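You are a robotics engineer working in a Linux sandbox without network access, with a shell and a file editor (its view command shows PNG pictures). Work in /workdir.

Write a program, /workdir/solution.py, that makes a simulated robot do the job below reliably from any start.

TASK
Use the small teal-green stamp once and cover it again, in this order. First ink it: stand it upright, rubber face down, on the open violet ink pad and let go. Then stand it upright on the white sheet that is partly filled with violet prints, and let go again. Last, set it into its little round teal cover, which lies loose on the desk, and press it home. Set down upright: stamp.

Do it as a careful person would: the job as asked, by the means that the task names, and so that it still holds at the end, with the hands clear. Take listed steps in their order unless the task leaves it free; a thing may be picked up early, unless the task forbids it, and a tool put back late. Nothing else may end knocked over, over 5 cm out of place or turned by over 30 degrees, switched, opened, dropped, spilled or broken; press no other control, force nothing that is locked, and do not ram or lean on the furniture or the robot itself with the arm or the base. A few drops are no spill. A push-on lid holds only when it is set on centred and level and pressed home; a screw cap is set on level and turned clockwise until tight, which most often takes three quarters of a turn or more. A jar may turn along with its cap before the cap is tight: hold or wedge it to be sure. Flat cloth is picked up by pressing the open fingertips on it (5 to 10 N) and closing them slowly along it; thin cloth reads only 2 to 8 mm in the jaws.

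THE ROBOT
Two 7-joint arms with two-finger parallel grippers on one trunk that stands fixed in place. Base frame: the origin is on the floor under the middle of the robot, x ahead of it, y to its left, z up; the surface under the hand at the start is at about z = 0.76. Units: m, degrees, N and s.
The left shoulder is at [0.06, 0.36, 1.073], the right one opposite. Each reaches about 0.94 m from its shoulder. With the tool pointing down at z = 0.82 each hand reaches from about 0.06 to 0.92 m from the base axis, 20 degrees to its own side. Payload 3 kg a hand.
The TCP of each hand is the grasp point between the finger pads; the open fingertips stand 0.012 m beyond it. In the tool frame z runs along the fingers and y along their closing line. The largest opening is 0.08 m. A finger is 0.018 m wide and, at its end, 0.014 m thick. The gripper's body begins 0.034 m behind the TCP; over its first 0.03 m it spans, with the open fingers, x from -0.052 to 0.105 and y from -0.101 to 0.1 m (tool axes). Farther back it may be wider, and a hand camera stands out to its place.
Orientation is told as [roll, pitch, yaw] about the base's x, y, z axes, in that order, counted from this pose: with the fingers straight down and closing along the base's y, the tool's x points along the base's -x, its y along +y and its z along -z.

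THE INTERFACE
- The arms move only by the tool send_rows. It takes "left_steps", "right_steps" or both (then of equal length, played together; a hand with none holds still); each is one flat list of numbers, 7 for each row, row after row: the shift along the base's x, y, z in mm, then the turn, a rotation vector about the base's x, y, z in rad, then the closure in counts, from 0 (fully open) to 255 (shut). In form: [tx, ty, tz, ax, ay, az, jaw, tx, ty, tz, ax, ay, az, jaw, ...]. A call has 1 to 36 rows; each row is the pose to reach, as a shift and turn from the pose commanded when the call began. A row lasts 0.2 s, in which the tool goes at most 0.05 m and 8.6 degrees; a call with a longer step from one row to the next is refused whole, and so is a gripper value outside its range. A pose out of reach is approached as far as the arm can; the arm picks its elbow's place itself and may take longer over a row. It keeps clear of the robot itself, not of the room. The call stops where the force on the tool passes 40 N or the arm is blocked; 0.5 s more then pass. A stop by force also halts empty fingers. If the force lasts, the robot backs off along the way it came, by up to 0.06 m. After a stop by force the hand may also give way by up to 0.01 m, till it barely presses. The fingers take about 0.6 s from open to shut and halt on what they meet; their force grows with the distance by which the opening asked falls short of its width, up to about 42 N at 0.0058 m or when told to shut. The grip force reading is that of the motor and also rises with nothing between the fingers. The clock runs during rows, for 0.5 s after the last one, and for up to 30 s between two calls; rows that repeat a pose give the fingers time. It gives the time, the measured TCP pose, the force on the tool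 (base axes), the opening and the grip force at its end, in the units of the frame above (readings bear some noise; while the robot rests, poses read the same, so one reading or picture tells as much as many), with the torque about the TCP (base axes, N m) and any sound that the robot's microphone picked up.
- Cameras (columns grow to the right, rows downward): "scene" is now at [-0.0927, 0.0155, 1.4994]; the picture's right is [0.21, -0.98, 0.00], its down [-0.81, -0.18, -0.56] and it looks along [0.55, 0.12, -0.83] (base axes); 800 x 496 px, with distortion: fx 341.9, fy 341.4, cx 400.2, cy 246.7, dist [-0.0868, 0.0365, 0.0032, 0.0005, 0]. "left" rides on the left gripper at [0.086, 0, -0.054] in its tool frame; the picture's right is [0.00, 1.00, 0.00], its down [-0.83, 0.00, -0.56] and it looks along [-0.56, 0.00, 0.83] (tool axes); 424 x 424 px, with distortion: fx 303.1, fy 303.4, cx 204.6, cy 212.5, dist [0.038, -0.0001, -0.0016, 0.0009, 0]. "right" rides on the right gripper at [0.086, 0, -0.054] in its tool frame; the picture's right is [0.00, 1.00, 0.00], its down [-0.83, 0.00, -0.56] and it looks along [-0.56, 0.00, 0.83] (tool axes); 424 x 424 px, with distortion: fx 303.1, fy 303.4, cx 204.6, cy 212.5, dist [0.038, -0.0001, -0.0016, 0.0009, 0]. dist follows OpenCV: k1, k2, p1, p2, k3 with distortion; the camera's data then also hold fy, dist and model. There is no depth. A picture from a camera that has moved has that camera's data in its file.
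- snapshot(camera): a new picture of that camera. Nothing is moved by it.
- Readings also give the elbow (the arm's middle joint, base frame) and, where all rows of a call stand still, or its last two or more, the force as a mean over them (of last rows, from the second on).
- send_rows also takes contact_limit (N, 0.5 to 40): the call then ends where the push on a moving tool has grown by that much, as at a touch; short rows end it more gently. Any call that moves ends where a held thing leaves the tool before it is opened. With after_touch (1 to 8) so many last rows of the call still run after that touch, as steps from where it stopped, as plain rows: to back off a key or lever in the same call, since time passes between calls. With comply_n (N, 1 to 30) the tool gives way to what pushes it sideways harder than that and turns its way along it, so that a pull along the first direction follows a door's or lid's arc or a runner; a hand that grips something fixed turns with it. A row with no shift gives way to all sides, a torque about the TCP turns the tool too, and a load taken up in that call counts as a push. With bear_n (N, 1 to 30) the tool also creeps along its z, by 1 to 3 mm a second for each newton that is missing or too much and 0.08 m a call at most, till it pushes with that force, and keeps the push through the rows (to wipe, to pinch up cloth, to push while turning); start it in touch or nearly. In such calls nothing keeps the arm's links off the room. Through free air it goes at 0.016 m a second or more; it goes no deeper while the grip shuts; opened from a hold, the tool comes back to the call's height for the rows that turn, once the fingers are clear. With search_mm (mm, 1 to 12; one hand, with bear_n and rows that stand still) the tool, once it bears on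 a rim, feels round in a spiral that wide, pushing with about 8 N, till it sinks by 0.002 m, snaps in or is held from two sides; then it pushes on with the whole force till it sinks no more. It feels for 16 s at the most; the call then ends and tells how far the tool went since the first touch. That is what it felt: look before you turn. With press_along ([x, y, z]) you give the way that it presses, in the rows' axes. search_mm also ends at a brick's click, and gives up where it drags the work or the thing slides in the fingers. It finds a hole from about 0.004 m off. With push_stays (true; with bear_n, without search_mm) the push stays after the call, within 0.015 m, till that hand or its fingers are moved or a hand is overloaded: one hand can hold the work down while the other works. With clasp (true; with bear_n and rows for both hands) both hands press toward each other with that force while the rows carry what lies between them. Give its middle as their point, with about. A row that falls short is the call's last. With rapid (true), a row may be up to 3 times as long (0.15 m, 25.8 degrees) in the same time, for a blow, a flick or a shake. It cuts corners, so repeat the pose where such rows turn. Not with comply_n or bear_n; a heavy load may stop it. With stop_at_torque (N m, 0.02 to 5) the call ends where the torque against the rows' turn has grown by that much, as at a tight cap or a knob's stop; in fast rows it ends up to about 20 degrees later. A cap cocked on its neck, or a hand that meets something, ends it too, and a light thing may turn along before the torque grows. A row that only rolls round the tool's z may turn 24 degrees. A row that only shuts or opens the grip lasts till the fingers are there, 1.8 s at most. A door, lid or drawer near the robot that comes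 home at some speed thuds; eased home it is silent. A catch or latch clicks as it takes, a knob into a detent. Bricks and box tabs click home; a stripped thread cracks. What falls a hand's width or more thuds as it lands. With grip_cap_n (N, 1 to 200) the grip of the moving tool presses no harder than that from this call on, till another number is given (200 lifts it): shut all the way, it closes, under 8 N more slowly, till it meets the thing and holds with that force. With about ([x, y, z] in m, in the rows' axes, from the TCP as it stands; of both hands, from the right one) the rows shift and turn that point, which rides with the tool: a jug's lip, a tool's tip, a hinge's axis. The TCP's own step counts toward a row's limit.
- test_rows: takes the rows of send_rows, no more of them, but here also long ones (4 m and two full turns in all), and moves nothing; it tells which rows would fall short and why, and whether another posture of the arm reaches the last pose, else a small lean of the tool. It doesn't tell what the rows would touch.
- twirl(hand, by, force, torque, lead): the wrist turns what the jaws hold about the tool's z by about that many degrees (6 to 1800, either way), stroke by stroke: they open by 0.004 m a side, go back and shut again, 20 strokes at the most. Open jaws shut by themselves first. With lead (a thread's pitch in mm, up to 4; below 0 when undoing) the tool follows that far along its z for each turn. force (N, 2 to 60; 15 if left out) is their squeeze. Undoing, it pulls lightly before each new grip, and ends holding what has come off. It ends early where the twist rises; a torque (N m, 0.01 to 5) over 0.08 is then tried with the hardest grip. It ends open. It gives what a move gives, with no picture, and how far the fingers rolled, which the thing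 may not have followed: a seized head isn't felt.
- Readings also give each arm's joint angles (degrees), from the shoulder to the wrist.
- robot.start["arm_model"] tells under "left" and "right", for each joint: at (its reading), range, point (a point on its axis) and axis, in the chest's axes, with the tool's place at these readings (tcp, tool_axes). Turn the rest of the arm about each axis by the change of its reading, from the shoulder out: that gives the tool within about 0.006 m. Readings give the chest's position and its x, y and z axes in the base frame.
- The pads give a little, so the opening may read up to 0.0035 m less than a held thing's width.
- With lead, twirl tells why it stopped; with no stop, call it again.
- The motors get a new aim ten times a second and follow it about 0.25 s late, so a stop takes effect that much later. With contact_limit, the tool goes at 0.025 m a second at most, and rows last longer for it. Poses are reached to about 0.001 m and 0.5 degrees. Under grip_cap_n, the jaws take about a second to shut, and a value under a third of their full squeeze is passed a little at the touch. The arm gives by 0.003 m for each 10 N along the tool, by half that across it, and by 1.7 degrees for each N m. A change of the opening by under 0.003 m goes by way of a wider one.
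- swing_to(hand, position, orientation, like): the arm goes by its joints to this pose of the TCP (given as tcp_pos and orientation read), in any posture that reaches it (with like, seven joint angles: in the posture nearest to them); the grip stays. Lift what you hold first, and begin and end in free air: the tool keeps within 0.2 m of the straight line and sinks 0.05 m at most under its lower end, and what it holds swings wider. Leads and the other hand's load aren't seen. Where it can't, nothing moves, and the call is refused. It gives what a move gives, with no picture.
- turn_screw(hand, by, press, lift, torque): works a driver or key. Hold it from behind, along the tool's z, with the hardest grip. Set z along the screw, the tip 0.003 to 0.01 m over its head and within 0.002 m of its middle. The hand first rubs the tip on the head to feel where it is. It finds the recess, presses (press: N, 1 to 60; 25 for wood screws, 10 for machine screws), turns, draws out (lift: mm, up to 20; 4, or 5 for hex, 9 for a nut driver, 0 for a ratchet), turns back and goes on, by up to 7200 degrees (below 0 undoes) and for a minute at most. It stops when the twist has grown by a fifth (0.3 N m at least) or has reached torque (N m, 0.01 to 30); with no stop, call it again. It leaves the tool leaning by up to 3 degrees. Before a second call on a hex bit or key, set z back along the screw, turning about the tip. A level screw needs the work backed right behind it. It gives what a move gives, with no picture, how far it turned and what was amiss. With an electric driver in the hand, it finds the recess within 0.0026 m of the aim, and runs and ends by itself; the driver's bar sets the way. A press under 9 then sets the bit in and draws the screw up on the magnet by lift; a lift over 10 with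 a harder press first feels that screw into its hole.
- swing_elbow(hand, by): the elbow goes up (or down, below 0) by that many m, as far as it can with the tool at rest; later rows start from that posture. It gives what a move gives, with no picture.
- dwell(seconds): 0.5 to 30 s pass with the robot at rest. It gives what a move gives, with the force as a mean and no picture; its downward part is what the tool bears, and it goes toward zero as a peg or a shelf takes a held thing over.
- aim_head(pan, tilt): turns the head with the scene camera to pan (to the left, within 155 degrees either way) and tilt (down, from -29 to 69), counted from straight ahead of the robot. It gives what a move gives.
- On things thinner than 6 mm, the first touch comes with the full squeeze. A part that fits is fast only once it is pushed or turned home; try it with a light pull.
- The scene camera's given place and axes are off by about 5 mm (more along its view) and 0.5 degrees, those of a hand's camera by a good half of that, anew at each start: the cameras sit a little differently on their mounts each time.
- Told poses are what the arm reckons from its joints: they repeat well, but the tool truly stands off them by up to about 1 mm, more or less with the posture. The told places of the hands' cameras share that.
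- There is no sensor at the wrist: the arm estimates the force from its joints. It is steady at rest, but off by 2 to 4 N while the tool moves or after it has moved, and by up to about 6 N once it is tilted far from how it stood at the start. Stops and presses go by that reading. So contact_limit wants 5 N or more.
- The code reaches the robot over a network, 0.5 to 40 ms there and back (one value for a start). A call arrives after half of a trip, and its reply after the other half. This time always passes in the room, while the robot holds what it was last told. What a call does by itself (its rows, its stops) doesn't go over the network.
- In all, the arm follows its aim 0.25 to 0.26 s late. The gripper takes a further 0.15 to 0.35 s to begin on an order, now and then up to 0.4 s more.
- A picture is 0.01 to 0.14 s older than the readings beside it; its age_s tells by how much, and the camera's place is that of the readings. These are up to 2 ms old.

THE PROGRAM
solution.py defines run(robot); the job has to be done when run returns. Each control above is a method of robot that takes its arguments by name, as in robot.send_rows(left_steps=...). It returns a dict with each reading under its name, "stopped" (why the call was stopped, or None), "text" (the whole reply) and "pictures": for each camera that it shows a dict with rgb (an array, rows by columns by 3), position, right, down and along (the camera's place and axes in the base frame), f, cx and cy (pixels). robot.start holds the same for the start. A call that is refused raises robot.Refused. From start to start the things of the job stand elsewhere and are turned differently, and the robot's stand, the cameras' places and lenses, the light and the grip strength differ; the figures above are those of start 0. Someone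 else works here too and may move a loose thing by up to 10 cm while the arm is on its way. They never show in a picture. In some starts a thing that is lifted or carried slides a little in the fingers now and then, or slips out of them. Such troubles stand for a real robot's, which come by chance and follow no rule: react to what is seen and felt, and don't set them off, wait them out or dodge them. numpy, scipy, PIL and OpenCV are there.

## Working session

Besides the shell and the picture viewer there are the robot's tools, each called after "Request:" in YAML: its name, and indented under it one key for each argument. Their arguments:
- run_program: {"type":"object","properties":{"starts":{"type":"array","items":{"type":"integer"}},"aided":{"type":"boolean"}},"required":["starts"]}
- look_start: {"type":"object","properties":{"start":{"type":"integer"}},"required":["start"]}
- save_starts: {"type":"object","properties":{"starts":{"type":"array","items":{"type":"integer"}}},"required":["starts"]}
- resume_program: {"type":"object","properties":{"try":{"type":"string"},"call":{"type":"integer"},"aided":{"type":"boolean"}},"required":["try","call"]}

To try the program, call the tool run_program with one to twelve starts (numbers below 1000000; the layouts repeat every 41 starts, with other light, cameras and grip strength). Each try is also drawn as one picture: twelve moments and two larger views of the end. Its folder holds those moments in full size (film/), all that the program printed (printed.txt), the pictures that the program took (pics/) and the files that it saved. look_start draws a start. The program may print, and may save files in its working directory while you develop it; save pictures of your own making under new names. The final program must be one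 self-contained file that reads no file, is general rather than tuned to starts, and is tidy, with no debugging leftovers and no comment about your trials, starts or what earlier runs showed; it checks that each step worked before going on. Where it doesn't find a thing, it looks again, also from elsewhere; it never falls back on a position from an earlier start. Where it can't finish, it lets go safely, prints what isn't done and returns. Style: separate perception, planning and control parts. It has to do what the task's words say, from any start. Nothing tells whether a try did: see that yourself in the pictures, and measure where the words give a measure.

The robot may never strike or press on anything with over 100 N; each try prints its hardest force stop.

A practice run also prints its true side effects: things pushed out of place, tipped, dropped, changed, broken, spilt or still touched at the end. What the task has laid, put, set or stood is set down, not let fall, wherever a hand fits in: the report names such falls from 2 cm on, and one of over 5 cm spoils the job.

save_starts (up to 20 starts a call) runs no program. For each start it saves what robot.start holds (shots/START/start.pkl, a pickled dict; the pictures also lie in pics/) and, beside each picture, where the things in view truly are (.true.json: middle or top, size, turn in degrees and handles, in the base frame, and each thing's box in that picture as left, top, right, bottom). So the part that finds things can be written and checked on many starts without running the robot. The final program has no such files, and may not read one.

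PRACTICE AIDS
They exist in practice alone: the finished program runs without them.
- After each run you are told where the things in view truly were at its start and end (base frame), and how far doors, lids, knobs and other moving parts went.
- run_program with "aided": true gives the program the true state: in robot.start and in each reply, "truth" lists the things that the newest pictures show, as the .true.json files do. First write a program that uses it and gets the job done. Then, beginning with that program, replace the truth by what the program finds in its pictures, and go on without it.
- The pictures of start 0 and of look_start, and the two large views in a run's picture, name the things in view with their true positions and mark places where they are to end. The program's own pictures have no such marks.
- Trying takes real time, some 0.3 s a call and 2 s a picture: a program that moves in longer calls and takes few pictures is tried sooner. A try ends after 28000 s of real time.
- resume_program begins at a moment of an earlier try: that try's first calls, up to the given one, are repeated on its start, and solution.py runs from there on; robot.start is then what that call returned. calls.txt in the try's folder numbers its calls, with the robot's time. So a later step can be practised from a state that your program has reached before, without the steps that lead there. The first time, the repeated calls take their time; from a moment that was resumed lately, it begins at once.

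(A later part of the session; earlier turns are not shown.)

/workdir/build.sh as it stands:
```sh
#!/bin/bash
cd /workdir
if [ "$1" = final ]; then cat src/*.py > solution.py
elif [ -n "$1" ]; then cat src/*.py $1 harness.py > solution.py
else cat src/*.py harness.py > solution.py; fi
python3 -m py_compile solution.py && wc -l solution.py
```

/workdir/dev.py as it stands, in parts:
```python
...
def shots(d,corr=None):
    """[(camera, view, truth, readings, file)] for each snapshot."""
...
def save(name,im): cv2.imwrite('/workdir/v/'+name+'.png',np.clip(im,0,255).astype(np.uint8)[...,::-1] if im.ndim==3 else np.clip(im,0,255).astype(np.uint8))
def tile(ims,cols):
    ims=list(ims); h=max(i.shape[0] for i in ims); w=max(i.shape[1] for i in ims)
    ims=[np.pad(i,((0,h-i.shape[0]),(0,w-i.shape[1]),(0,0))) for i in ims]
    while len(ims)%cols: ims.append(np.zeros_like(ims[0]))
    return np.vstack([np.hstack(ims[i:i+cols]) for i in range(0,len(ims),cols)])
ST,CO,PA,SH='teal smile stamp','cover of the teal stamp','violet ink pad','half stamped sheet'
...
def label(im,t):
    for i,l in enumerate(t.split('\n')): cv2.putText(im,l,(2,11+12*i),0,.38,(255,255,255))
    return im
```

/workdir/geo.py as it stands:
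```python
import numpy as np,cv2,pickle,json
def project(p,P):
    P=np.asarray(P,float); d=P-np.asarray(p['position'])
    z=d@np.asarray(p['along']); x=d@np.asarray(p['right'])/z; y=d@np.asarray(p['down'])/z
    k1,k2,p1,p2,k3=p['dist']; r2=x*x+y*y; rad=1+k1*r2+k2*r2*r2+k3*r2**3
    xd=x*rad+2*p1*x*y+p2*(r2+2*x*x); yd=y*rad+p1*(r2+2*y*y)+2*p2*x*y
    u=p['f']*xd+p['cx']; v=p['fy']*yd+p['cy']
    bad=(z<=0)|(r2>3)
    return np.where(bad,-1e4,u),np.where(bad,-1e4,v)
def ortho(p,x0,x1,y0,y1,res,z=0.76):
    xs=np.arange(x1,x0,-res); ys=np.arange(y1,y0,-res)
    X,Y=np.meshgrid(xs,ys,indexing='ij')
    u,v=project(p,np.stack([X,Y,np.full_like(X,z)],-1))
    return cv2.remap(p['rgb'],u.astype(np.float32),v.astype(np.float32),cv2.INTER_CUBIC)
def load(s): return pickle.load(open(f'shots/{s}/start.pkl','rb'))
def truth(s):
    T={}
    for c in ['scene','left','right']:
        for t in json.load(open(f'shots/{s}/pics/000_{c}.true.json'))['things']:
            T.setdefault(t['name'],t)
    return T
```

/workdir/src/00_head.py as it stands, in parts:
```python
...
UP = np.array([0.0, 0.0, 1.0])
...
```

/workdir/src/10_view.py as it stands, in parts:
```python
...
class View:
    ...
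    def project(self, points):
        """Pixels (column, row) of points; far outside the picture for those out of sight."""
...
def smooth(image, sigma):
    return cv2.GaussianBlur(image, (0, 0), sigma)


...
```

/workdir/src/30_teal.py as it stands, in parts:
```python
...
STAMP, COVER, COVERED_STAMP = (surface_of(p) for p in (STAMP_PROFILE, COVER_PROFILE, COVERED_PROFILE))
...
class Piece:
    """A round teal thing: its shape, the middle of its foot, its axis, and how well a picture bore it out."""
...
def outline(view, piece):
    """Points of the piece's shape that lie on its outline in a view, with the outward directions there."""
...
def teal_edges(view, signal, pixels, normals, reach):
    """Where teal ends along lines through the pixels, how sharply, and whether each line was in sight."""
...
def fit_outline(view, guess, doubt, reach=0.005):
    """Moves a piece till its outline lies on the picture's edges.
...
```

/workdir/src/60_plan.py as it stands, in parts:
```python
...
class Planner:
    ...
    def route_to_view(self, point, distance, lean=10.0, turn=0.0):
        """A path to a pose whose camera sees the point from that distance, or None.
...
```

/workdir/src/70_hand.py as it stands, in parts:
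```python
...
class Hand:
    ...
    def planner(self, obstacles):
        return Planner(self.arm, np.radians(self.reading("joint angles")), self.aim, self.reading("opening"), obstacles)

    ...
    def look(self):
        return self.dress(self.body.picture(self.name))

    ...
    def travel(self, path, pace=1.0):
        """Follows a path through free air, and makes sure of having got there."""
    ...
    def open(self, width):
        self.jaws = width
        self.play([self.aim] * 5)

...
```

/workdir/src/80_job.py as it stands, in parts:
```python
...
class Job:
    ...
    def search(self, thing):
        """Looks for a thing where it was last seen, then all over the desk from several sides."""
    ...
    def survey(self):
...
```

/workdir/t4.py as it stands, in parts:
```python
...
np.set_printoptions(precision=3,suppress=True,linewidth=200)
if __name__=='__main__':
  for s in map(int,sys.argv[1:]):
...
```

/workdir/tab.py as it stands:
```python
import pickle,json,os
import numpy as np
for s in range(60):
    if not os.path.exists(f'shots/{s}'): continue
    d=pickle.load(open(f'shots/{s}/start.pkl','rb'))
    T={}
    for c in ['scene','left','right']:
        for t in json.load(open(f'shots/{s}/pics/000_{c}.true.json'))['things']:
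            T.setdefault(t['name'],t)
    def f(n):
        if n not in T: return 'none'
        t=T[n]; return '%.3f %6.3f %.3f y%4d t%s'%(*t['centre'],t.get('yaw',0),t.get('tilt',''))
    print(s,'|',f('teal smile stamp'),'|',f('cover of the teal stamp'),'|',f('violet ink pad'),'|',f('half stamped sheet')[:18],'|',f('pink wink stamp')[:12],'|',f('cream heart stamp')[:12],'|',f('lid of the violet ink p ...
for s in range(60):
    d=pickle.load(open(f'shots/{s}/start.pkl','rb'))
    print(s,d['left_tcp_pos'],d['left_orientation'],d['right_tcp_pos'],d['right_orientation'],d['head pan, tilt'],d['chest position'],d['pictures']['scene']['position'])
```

View /workdir/v/a.png

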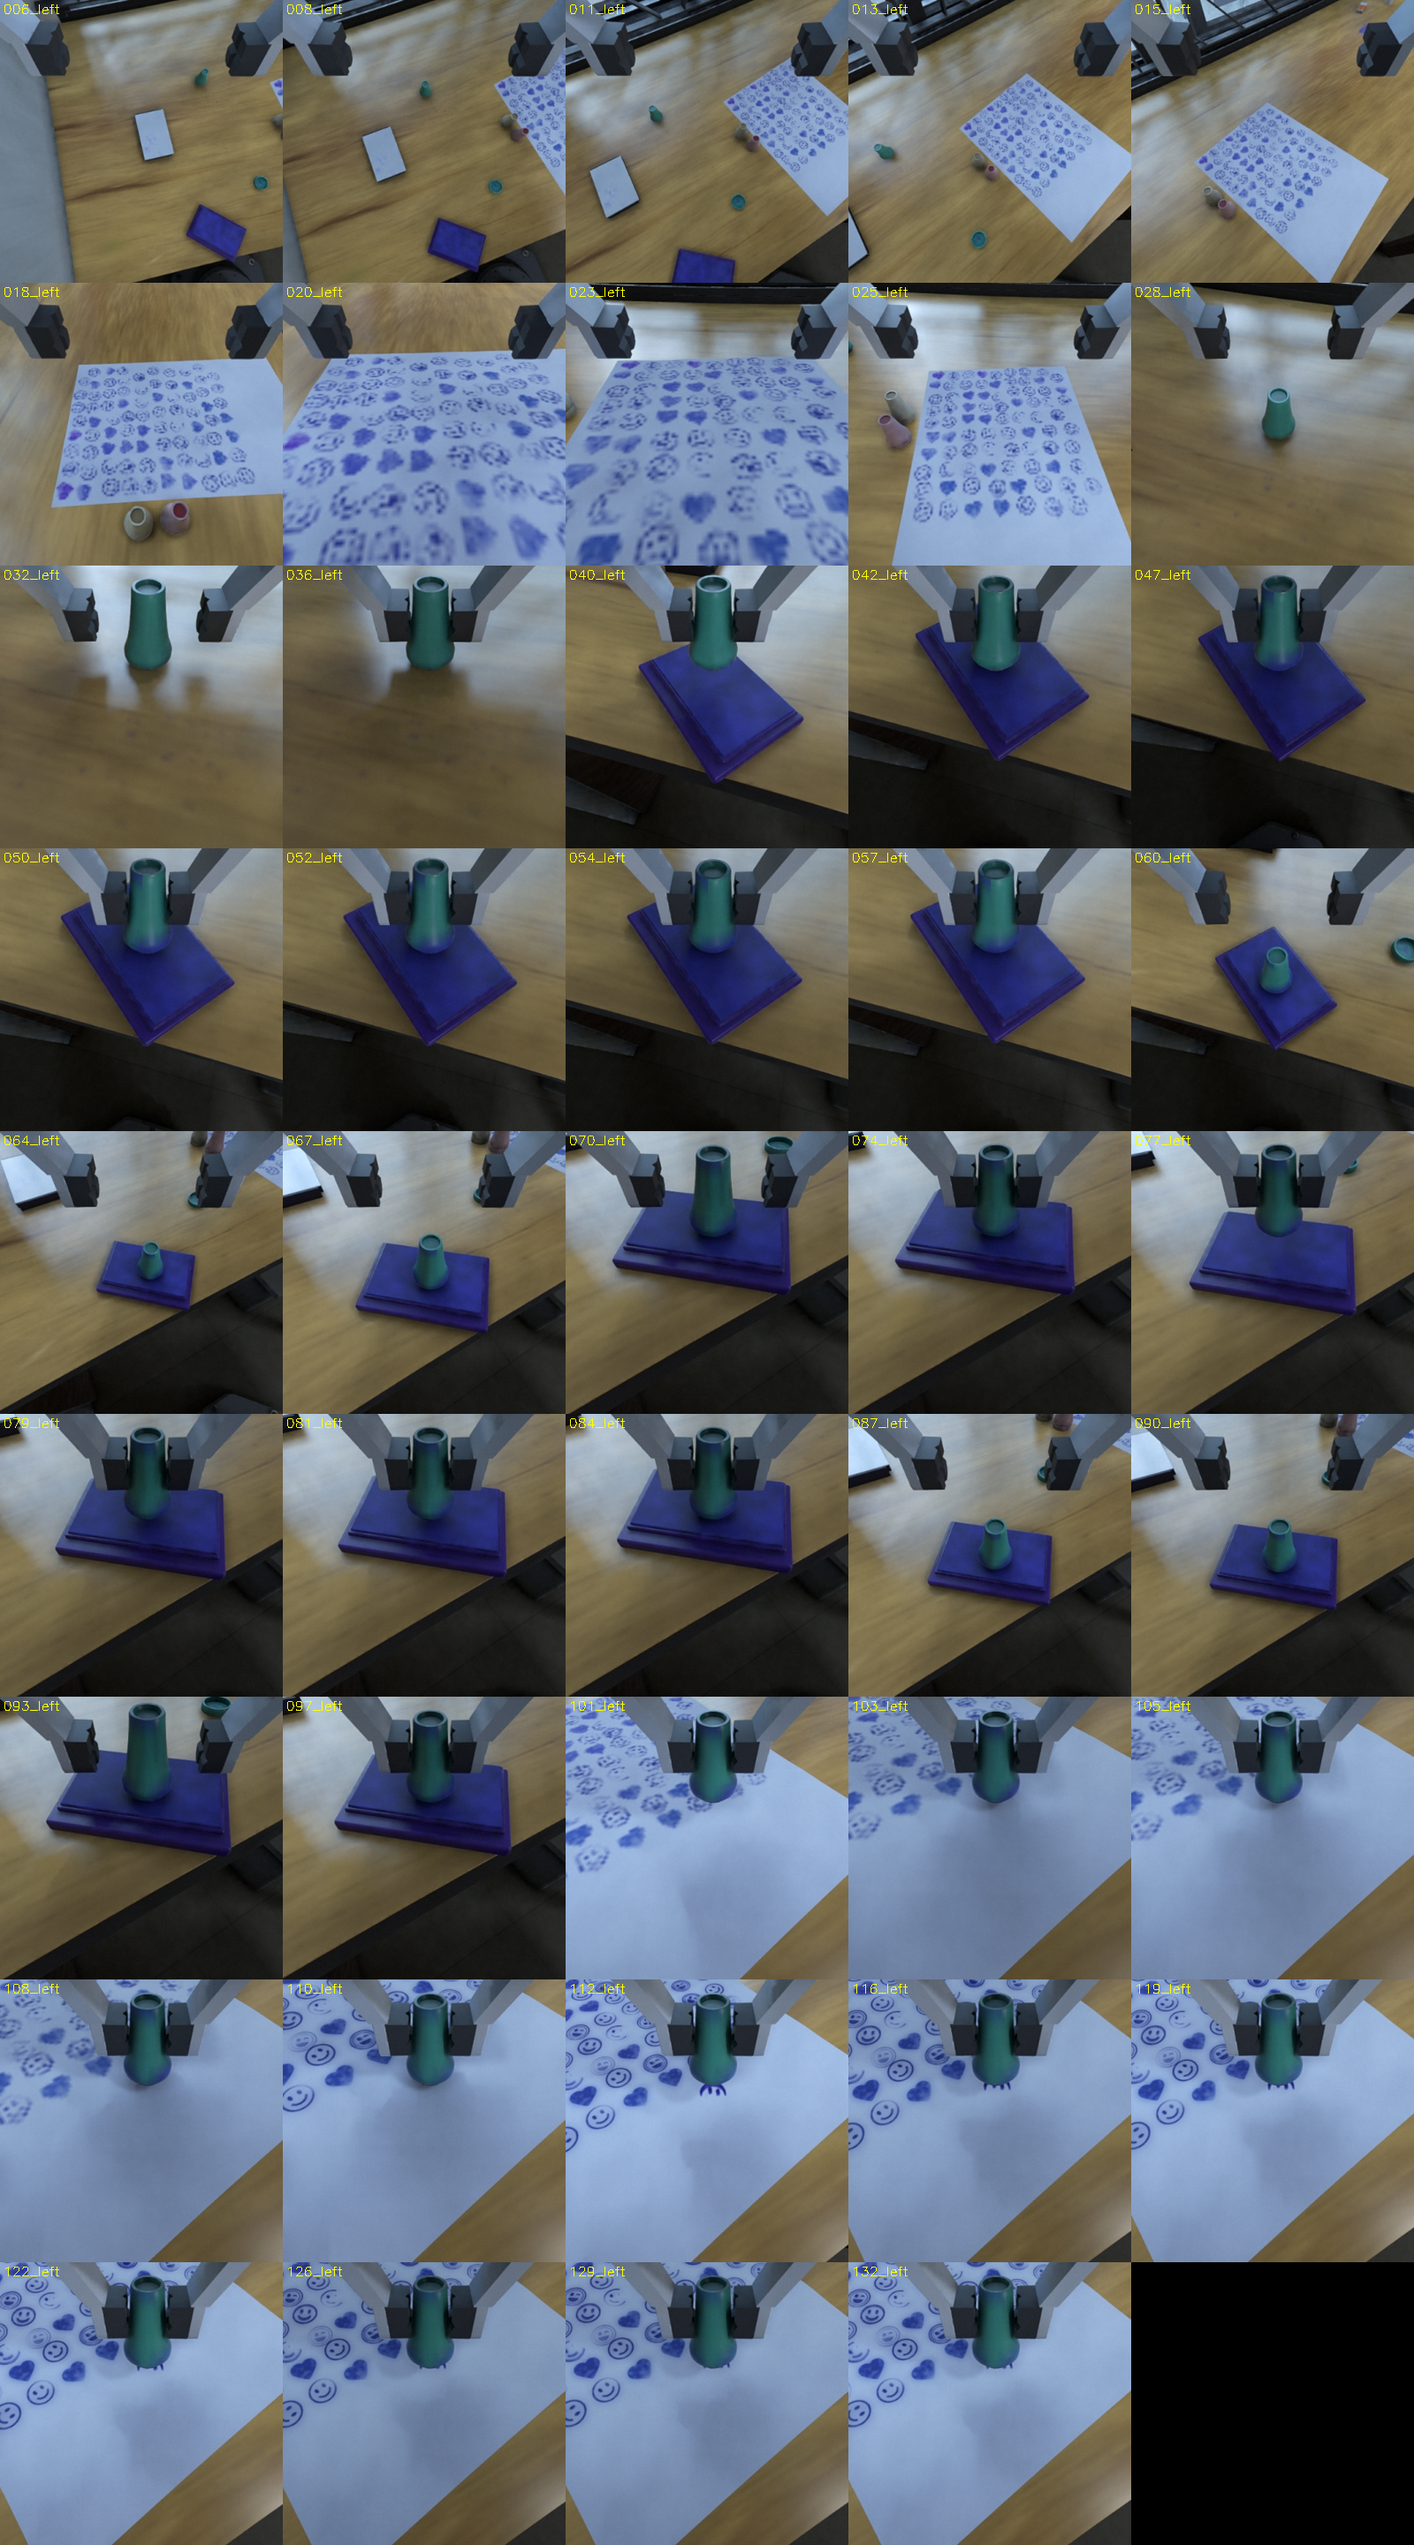

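```bash
cd /workdir && cat runs/005_start1/printed.txt | cut -c1-200 | head -60; python3 - <<'EOF'
from dev import *
S=shots('runs/011_start0')
ims=[]
for s in S:
    n=int(os.path.basename(s[4])[:3])
    if n in (32,36,40,47,57,70,74,77,101,110):
        im=s[1].rgb[::-1,::-1][0:190,150:290]*1.5
        ims.append(label(cv2.resize(im,None,fx=2.4,fy=2.4,interpolation=cv2.INTER_CUBIC),str(n)))
save('a',tile(ims,5))
EOF
```

```text
park t 1.9 [0.4496, -0.4002, 1.0501] [0.2, 0.0, 0.1] F [0.3, -0.4, -1.0] T [0.14, -0.02, -0.13] open 0.0801 0.0 stop None []
above t 3.5 [0.6297, 0.1685, 0.9] [0.1, 0.0, 0.0] F [-0.4, 0.8, 0.1] T [-0.16, 0.14, -0.06] open 0.0801 0.0 stop None []
above t 5.1 [0.63, 0.1691, 0.8305] [0.0, 0.0, 0.0] F [0.2, 1.0, 0.1] T [-0.21, 0.02, -0.16] open 0.0801 0.2 stop None []
side t 6.5 [0.6297, 0.1685, 0.8098] [-0.3, -30.0, -0.2] F [-1.2, -2.4, -1.0] T [0.23, -0.04, 0.02] open 0.0801 0.0 stop None []
side t 7.9 [0.6291, 0.169, 0.8095] [0.3, 0.0, 0.1] F [-0.9, -1.4, -2.5] T [0.11, -0.06, -0.17] open 0.0389 0.0 stop None []
down t 8.6 [0.6311, 0.1696, 0.805] [-0.2, 0.0, 0.2] F [-1.3, -0.7, 1.8] T [0.05, -0.1, -0.13] open 0.0389 0.0 stop None []
grip t 11.3 [0.6311, 0.1696, 0.805] [-0.2, 0.0, 0.2] F [-1.2, -0.8, 1.1] T [0.08, -0.13, -0.09] open 0.0147 7.8 stop None []
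([0.63, 0.17, 0.78], 1, [0.76, 0.8])
down t 13.5 [0.63, 0.169, 0.7954] [0.3, -0.1, -0.3] F [0.5, 0.7, 0.1] T [-0.11, 0.07, -0.12] open 0.0387 0.1 stop None []
grip t 16.2 [0.63, 0.1691, 0.7954] [0.3, -0.1, -0.3] F [0.7, 0.4, 0.3] T [-0.12, 0.12, -0.07] open 0.0176 8.2 stop None []
([0.63, 0.169, 0.78], 0, [0.76, 0.8])
down t 18.3 [0.6298, 0.1686, 0.7896] [-0.2, 0.0, 0.3] F [-1.3, -0.6, 0.1] T [0.04, -0.22, 0.03] open 0.0396 0.1 stop None []
grip t 20.8 [0.6299, 0.1686, 0.7896] [-0.2, 0.0, 0.3] F [-0.3, -0.3, -0.3] T [-0.01, -0.11, -0.09] open 0.0189 8.7 stop None []
([0.63, 0.169, 0.78], 0, [0.76, 0.8])
down t 22.6 [0.6298, 0.1685, 0.7855] [0.2, -0.1, -0.2] F [-0.2, -0.6, -0.2] T [0.12, -0.03, -0.06] open 0.0389 0.0 stop None []
grip t 25.1 [0.6297, 0.1693, 0.7855] [0.1, -0.1, -0.1] F [0.8, -0.4, -0.8] T [0.15, 0.19, -0.11] open 0.0211 8.5 stop None []
([0.63, 0.169, 0.78], 0, [0.76, 0.8])
down t 27.1 [0.6304, 0.1687, 0.78] [0.1, -0.1, -0.1] F [2.1, 0.4, 0.4] T [-0.09, 0.05, -0.01] open 0.0392 0.0 stop None []
grip t 29.3 [0.6304, 0.1687, 0.7797] [0.1, 0.0, -0.1] F [0.9, 0.4, -0.3] T [0.0, -0.1, -0.1] open 0.0249 9.1 stop None []
([0.63, 0.169, 0.78], 0, [0.76, 0.8])
down t 31.3 [0.6295, 0.1689, 0.7748] [0.1, 0.0, -0.1] F [0.4, -0.1, -0.3] T [0.0, 0.02, 0.13] open 0.0387 0.1 stop None []
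grip t 33.4 [0.6294, 0.1691, 0.7747] [0.0, 0.0, -0.1] F [0.2, 0.3, -0.4] T [-0.07, 0.02, -0.16] open 0.0251 9.8 stop None []
([0.63, 0.169, 0.78], 0, [0.76, 0.8])
down t 35.4 [0.6305, 0.1694, 0.7877] [0.0, 0.0, -0.1] F [-0.4, -0.2, -1.2] T [0.11, -0.05, -0.26] open 0.0389 0.0 stop None []
grip t 37.5 [0.6303, 0.1686, 0.7872] [0.0, 0.0, 0.2] F [0.9, -1.3, -0.4] T [0.21, 0.18, -0.12] open 0.0198 21.0 stop None []
lift t 38.9 [0.6301, 0.1689, 0.8198] [0.0, 0.4, -0.2] F [0.5, 1.1, -0.7] T [-0.04, 0.11, -0.17] open 0.0198 20.7 stop None []
([0.63, 0.169, 0.813], 1, [0.793, 0.833])
over t 40.9 [0.685, 0.0948, 0.8201] [-0.1, -0.2, -0.1] F [0.6, 1.0, -1.3] T [-0.1, 0.04, -0.23] open 0.0187 21.3 stop None []
([0.685, 0.095, 0.81], 6, [0.788, 0.831])
over t 42.0 [0.6851, 0.0933, 0.8001] [0.0, -0.3, 0.3] F [-1.1, -0.9, -0.1] T [0.11, -0.01, -0.11] open 0.0187 20.8 stop None []
([0.685, 0.094, 0.79], 6, [0.768, 0.811])
press 0.799 t 43.1 [0.6851, 0.0933, 0.7992] [0.0, -0.2, 0.4] F [-0.2, -0.4, -0.6] T [0.0, -0.09, -0.14] open 0.0187 20.3 stop None []
([0.685, 0.094, 0.788], 6, [0.767, 0.81]) ([0.685, 0.094, 0.763], 0, [0.76, 0.766])
press 0.798 t 44.2 [0.685, 0.0935, 0.7981] [0.0, -0.2, 0.4] F [0.7, 0.5, -0.3] T [-0.13, 0.05, -0.12] open 0.0187 20.5 stop None []
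([0.685, 0.094, 0.787], 6, [0.766, 0.809]) ([0.685, 0.094, 0.763], 0, [0.76, 0.766])
press 0.797 t 45.4 [0.6852, 0.0935, 0.797] [0.0, -0.2, 0.4] F [1.2, 0.9, -0.1] T [-0.19, 0.16, 0.04] open 0.0187 20.5 stop None []
([0.685, 0.094, 0.786], 6, [0.765, 0.808]) ([0.685, 0.094, 0.763], 0, [0.76, 0.766])
press 0.796 t 46.5 [0.6853, 0.0936, 0.7961] [0.0, -0.2, 0.4] F [1.2, 0.2, 0.5] T [0.04, 0.19, -0.02] open 0.0187 20.8 stop None []
([0.685, 0.094, 0.785], 6, [0.764, 0.807]) ([0.685, 0.094, 0.763], 0, [0.76, 0.766])
press 0.795 t 47.6 [0.685, 0.0934, 0.7952] [0.0, -0.2, 0.4] F [0.6, 0.1, -0.1] T [0.02, 0.05, -0.08] open 0.0187 20.6 stop None []
([0.685, 0.094, 0.784], 6, [0.763, 0.806]) ([0.685, 0.092, 0.763], 0, [0.76, 0.766])
press 0.794 t 48.7 [0.6852, 0.0935, 0.7944] [0.0, -0.2, 0.4] F [0.6, 0.1, -0.7] T [0.05, 0.12, -0.12] open 0.0187 20.7 stop None []
([0.685, 0.094, 0.783], 6, [0.762, 0.805]) ([0.685, 0.092, 0.763], 0, [0.76, 0.766])
press 0.793 t 49.8 [0.6851, 0.0934, 0.7931] [0.0, -0.2, 0.4] F [0.9, 0.3, -0.6] T [-0.05, 0.1, -0.12] open 0.0187 20.8 stop None []
([0.685, 0.094, 0.783], 6, [0.761, 0.804]) ([0.685, 0.092, 0.763], 0, [0.76, 0.766])
press 0.792 t 50.9 [0.6852, 0.0934, 0.7929] [0.0, -0.3, 0.4] F [0.4, 0.2, 1.0] T [0.02, 0.02, -0.24] open 0.0187 20.3 stop None []
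([0.685, 0.094, 0.782], 6, [0.761, 0.804]) ([0.686, 0.092, 0.763], 0, [0.76, 0.766])
press 0.791 t 52.0 [0.6854, 0.0933, 0.7927] [0.0, -0.3, 0.4] F [0.2, 0.2, 3.0] T [0.02, 0.07, -0.22] open 0.0187 20.8 stop None []
([0.686, 0.094, 0.782], 6, [0.76, 0.804]) ([0.686, 0.092, 0.763], 0, [0.76, 0.766])
press 0.790 t 53.1 [0.6852, 0.0933, 0.7927] [0.0, -0.4, 0.4] F [0.8, 0.6, 4.6] T [-0.1, 0.0, -0.19] open 0.0187 20.6 stop None []
([0.685, 0.094, 0.782], 6, [0.76, 0.804]) ([0.686, 0.092, 0.763], 0, [0.76, 0.766])
press 0.789 t 54.2 [0.6853, 0.0934, 0.7925] [0.1, -0.3, 0.4] F [-2.3, 1.2, 7.3] T [0.08, -0.07, -0.08] open 0.0185 20.3 stop None ['heard: snap']
([0.686, 0.094, 0.782], 5, [0.761, 0.803]) ([0.686, 0.092, 0.763], 0, [0.76, 0.766])
press 0.788 t 55.4 [0.6854, 0.0935, 0.7925] [0.1, -0.3, 0.4] F [-2.3, 1.4, 7.2] T [0.04, -0.04, -0.12] open 0.0185 20.4 stop None []
([0.686, 0.094, 0.782], 5, [0.761, 0.803]) ([0.686, 0.092, 0.763], 0, [0.76, 0.766])
press 0.787 t 56.5 [0.6853, 0.0934, 0.7924] [0.0, -0.5, 0.4] F [-1.5, 1.5, 7.9] T [-0.04, -0.05, -0.05] open 0.0185 20.2 stop None []
([0.686, 0.094, 0.782], 5, [0.761, 0.803]) ([0.686, 0.092, 0.763], 0, [0.76, 0.766])
press 0.786 t 57.6 [0.6853, 0.0933, 0.7923] [0.0, -0.5, 0.4] F [-2.4, 1.8, 9.9] T [-0.04, -0.04, -0.07] open 0.0185 20.4 stop None []
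([0.686, 0.093, 0.782], 4, [0.761, 0.803]) ([0.686, 0.092, 0.763], 0, [0.76, 0.766])
press 0.785 t 58.7 [0.6854, 0.0932, 0.7923] [0.0, -0.5, 0.4] F [-3.4, 2.1, 12.0] T [0.0, -0.01, -0.07] open 0.0185 20.6 stop None []
```

View /workdir/v/a.png

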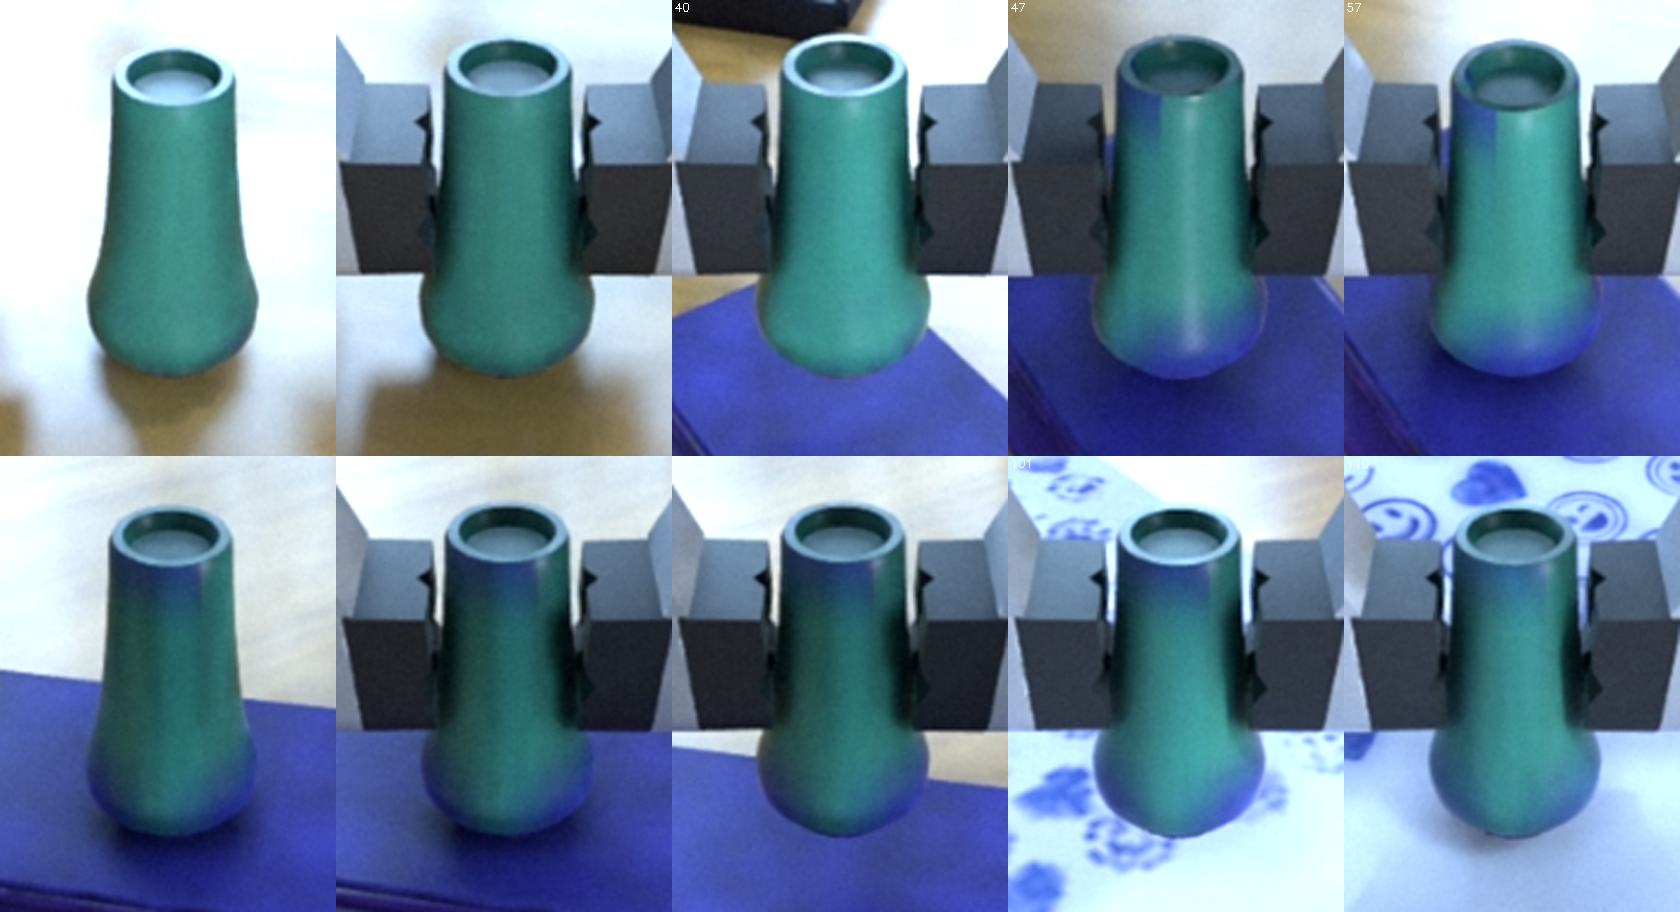

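```bash
cd /workdir && cat > t9.py <<'EOF'
from dev import *
import sys
def corr_of(d):
    import re
    c={}
    for l in open(d+'/printed.txt'):
        m=re.search(r'calibrate \[(.*)\]',l)
        if m: c['left' if 'left' not in c else 'right']=np.array(m.group(1).split(),float)/1000
    return c
def zoom(view,piece,k=4,w=100,h=170,edges=None):
    c=view.project(piece.middle); M=np.array([[-k,0,k*w/2+k*c[0]],[0,-k,k*h/2-40+k*c[1]]])
    im=view.rgb*1.3; im[~view.clear]*=[1,.6,.6]
    im=cv2.warpAffine(im,M,(k*w,k*h),flags=cv2.INTER_CUBIC)
    pts,n=outline(view,piece); px=view.project(piece.foot+pts@piece.frame)
    for u in px@M[:,:2].T+M[:,2]: cv2.circle(im,(int(round(u[0])),int(round(u[1]))),1,(255,255,0),-1)
    if edges:
        e,good=edges(view,px,n)
        for u in e[good]@M[:,:2].T+M[:,2]: cv2.circle(im,(int(round(u[0])),int(round(u[1]))),1,(255,0,0),-1)
    return im
def old_edges(view,px,n):
    signal = smooth(view.rgb[..., 1] - 1.15 * view.rgb[..., 0], 0.8)
    e,s,seen=teal_edges(view,signal,px,n,4); return e,seen&(s>max(2,0.2*np.percentile(s,75)))
if __name__=='__main__':
    d='runs/011_start0'; S=shots(d,corr_of(d)); ims=[]
    for s in S:
        n=int(os.path.basename(s[4])[:3])
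        if n in (32,36,40,70,77,101):
            T=s[2][ST]; p=Piece(STAMP,np.array(T['centre'])-0.02*UP,UP)
            p=fit_outline(s[1],p,(0.002,0.002,0,0,0))
            print(n,(p.middle-T['centre'])*1000,p.support)
            ims.append(label(zoom(s[1],p,edges=old_edges),str(n)))
    save('a',tile(ims,3))
EOF
python3 t9.py
```

```text
32 [ 0.121 -0.357  0.   ] 0.7043478260869566
36 [-0.935 -0.282  0.   ] 0.5918367346938775
40 [1.017 0.188 0.   ] 0.5961538461538461
70 [ 1.189 -0.492  0.   ] 0.6578947368421053
77 [ 1.503 -0.54   0.   ] 0.4230769230769231
101 [0.915 0.413 0.   ] 0.45098039215686275
```

View /workdir/v/a.png

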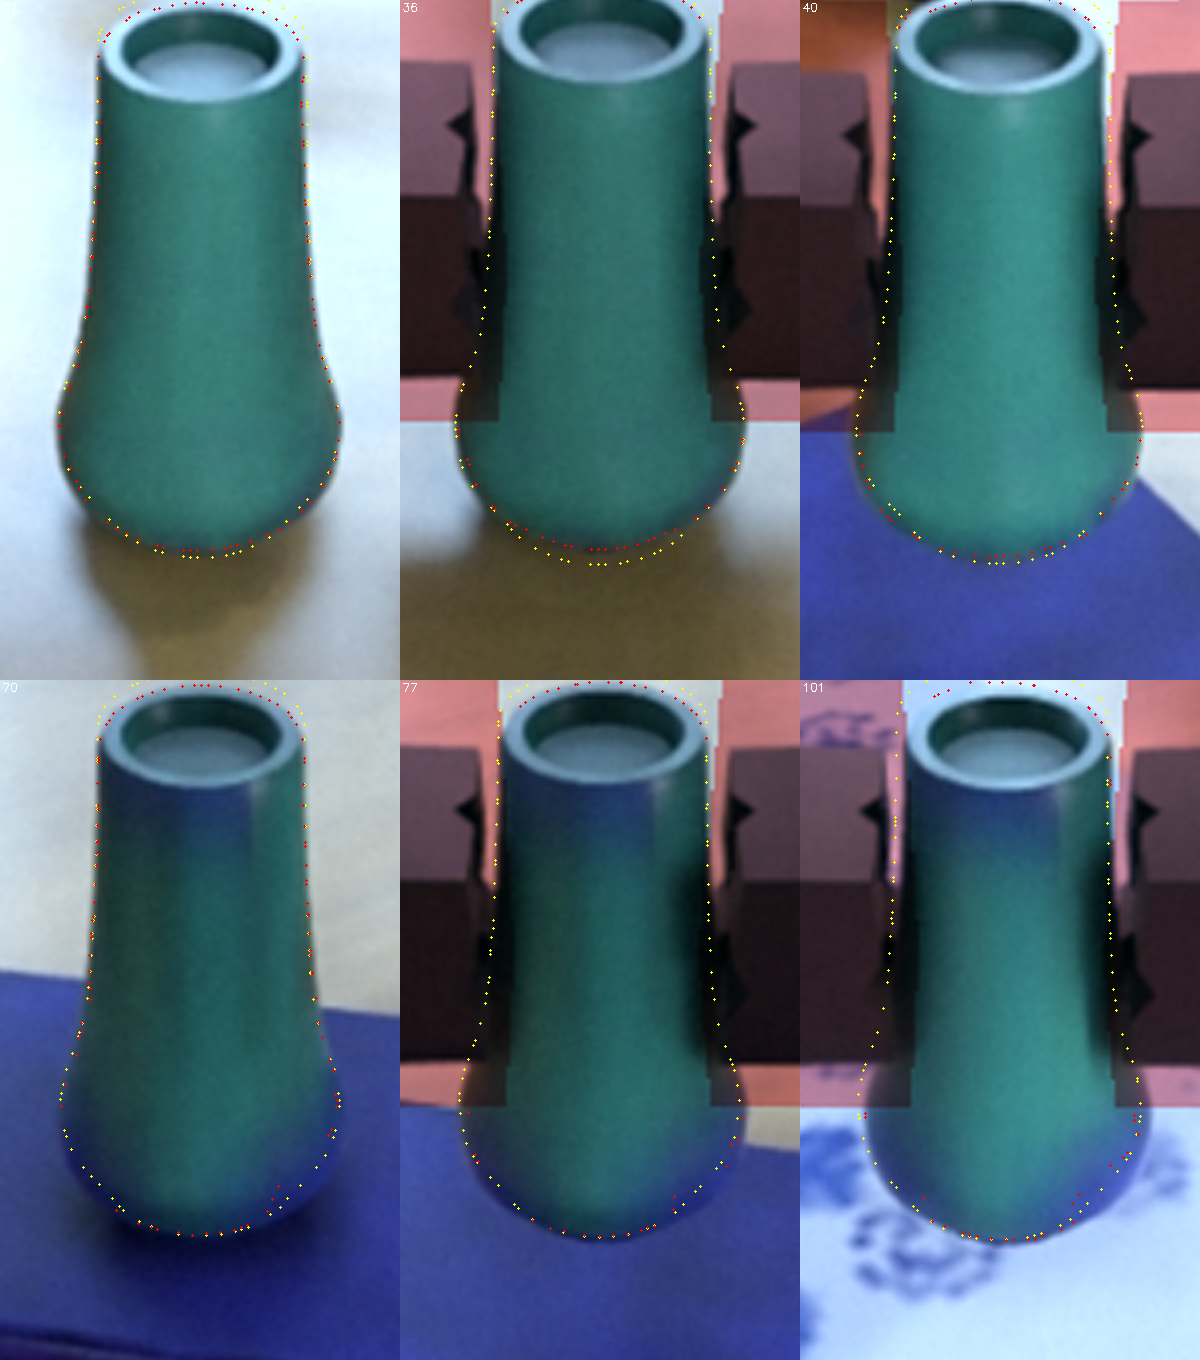

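```bash
cd /workdir && cat > e3.py <<'EOF'


def run(robot):
    job=Job(robot); job.survey(); h=job.hand
    job.search(job.stamp); job.search(job.cover)
    for thing,z in ((job.stamp,0.02),(job.cover,0.003)):
        for k,(dist,lean) in enumerate(((0.11,53),(0.11,68),(0.125,53),(0.14,34),(0.16,15),(0.11,60),(0.13,45),(0.11,53))):
            turn=-70+20*k
            if thing is job.cover: lean=min(lean,50)-(8 if k%2 else 0); dist+=0.015
            P=job.planner(); P.obstacles=job.map
            path=P.route_to_view(thing.piece.foot+z*UP,dist,lean,turn)
            if path is None: print('none',k); continue
            h.travel(path); h.look()
EOF
./build.sh e3.py; python3 tab.py | head -41 | cut -c1-100
```

```text
1572 solution.py
0 | 0.795  0.075 0.780 y-137 t0 | 0.561  0.018 0.763 y  39 t0 | 0.493  0.129 0.766 y -41 t0 | 0.623 
1 | 0.630  0.169 0.780 y 133 t0 | 0.685  0.094 0.763 y   5 t0 | 0.599  0.003 0.766 y -92 t0 | 0.673 
2 | 0.522  0.295 0.780 y  97 t0 | 0.819  0.358 0.763 y 111 t0 | 0.486  0.120 0.766 y  89 t0 | 0.623 
3 | 0.217  0.698 0.780 y  28 t0 | 0.695  0.637 0.763 y -75 t0 | 0.551  0.643 0.766 y -59 t0 | 0.576 
4 | 0.681  0.254 0.780 y -93 t0 | 0.902  0.107 0.763 y 124 t0 | 0.797  0.135 0.766 y-143 t0 | 0.723 
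5 | 0.641  0.257 0.780 y -95 t0 | 0.920  0.322 0.763 y -83 t0 | 0.618  0.132 0.766 y -75 t0 | 0.723 
6 | 0.611  0.116 0.780 y -67 t0 | 0.584  0.265 0.763 y 173 t0 | 0.527  0.050 0.766 y -29 t0 | 0.623 
7 | 0.516  0.324 0.780 y -50 t0 | 0.767  0.014 0.763 y  80 t0 | 0.486  0.199 0.766 y-113 t0 | 0.623 
8 | 0.570  0.293 0.780 y -10 t0 | 0.829  0.278 0.763 y 172 t0 | 0.513  0.052 0.766 y  28 t0 | 0.623 
9 | 0.719  0.168 0.780 y -99 t0 | 0.893  0.134 0.763 y-135 t0 | 0.609  0.058 0.766 y-158 t0 | 0.723 
10 | 0.788  0.086 0.780 y 163 t0 | 0.862  0.072 0.763 y  97 t0 | 0.694  0.049 0.766 y  99 t0 | 0.623
11 | 0.612  0.335 0.780 y  21 t0 | 0.825  0.033 0.763 y  26 t0 | 0.574  0.009 0.766 y 118 t0 | 0.673
12 | 0.595  0.288 0.780 y  89 t0 | 0.560  0.228 0.763 y -86 t0 | 0.703  0.155 0.766 y  85 t0 | 0.623
13 | 0.552  0.303 0.780 y  54 t0 | 0.879  0.150 0.763 y 162 t0 | 0.532  0.035 0.766 y  75 t0 | 0.623
14 | 0.660  0.290 0.780 y -26 t0 | 0.889  0.222 0.763 y-163 t0 | 0.546  0.146 0.766 y-133 t0 | 0.673
15 | 0.835  0.232 0.780 y  11 t0 | 0.576  0.060 0.763 y  33 t0 | 0.522  0.245 0.766 y 168 t0 | 0.673
16 | 0.813  0.143 0.780 y  16 t0 | 0.820 -0.071 0.763 y 112 t0 | 0.570  0.291 0.766 y -37 t0 | 0.623
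17 | 0.591  0.332 0.780 y -90 t0 | 0.590  0.173 0.763 y -72 t0 | 0.489  0.193 0.766 y  52 t0 | 0.623
18 | 0.757  0.329 0.780 y -55 t0 | 0.856  0.078 0.763 y-153 t0 | 0.564  0.219 0.766 y 122 t0 | 0.623
19 | 0.729  0.234 0.780 y 178 t0 | 0.887  0.224 0.763 y  39 t0 | 0.604  0.300 0.766 y -24 t0 | 0.673
20 | 0.583  0.124 0.780 y -21 t0 | 0.593  0.180 0.763 y  94 t0 | 0.488  0.051 0.766 y-177 t0 | 0.623
21 | 0.617  0.327 0.780 y 131 t0 | 0.818  0.103 0.763 y-135 t0 | 0.632  0.247 0.766 y  73 t0 | 0.673
22 | 0.580  0.115 0.780 y  78 t0 | 0.704  0.045 0.763 y 150 t0 | 0.489  0.245 0.766 y  47 t0 | 0.623
23 | 0.732  0.230 0.780 y  81 t0 | 0.867  0.172 0.763 y -41 t0 | 0.555  0.082 0.766 y  83 t0 | 0.673
24 | 0.752  0.138 0.780 y-133 t0 | 0.773  0.069 0.763 y 170 t0 | 0.577  0.149 0.766 y -32 t0 | 0.673
25 | 0.807  0.259 0.780 y -81 t0 | 0.571  0.260 0.763 y  50 t0 | 0.691  0.101 0.766 y 129 t0 | 0.623
26 | 0.624  0.191 0.780 y 104 t0 | 0.890 -0.133 0.763 y 140 t0 | 0.582  0.056 0.766 y 157 t0 | 0.673
27 | 0.580  0.412 0.780 y -75 t0 | 0.683  0.221 0.763 y -26 t0 | 0.538  0.164 0.766 y-106 t0 | 0.673
28 | 0.816  0.191 0.780 y 161 t0 | 0.942  0.246 0.763 y -97 t0 | 0.694  0.074 0.766 y-158 t0 | 0.723
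29 | 0.661  0.190 0.780 y 100 t0 | 0.547  0.064 0.763 y  -2 t0 | 0.665  0.077 0.766 y -90 t0 | 0.673
30 | 0.785  0.161 0.780 y-132 t0 | 0.540  0.067 0.763 y  73 t0 | 0.572  0.257 0.766 y -44 t0 | 0.673
31 | 0.667  0.111 0.780 y -96 t0 | 0.858  0.091 0.763 y-172 t0 | 0.546  0.044 0.766 y 132 t0 | 0.673
32 | 0.653  0.326 0.780 y  19 t0 | 0.668  0.160 0.763 y  26 t0 | 0.765  0.124 0.766 y  58 t0 | 0.723
33 | 0.863  0.103 0.780 y 154 t0 | 0.792 -0.050 0.763 y-155 t0 | 0.719  0.062 0.766 y  43 t0 | 0.673
34 | 0.676  0.138 0.780 y -37 t0 | 0.921  0.165 0.763 y -15 t0 | 0.552  0.227 0.766 y-168 t0 | 0.673
35 | 0.654  0.349 0.780 y  39 t0 | 0.711  0.244 0.763 y-135 t0 | 0.615  0.107 0.766 y -31 t0 | 0.723
36 | 0.603  0.311 0.780 y -51 t0 | 0.730  0.181 0.763 y -12 t0 | 0.657  0.055 0.766 y-168 t0 | 0.723
37 | 0.545  0.292 0.780 y 157 t0 | 0.599  0.205 0.763 y -51 t0 | 0.788  0.078 0.766 y -73 t0 | 0.673
38 | 0.588  0.221 0.780 y  78 t0 | 0.713  0.136 0.763 y -97 t0 | 0.567  0.091 0.766 y 152 t0 | 0.673
39 | 0.578  0.215 0.780 y -72 t0 | 0.754  0.182 0.763 y 124 t0 | 0.640  0.124 0.766 y  68 t0 | 0.673
40 | 0.513  0.136 0.780 y  44 t0 | 0.659  0.164 0.763 y-136 t0 | 0.548  0.033 0.766 y -64 t0 | 0.623Traceback (most recent call last):
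  File "/workdir/tab.py", line 16, in <module>
    print(s,d['left_tcp_pos'],d['left_orientation'],d['right_tcp_pos'],d['right_orientation'],d['head pan, tilt'],d['chest position'],d['pictures']['scene']['position'])
    ~~~~~^^^^^^^^^^^^^^^^^^^^^^^^^^^^^^^^^^^^^^^^^^^^^^^^^^^^^^^^^^^^^^^^^^^^^^^^^^^^^^^^^^^^^^^^^^^^^^^^^^^^^^^^^^^^^^^^^^^^^^^^^^^^^^^^^^^^^^^^^^^^^^^^^^^^^^^^^^^^^^^^
BrokenPipeError: [Errno 32] Broken pipe
```

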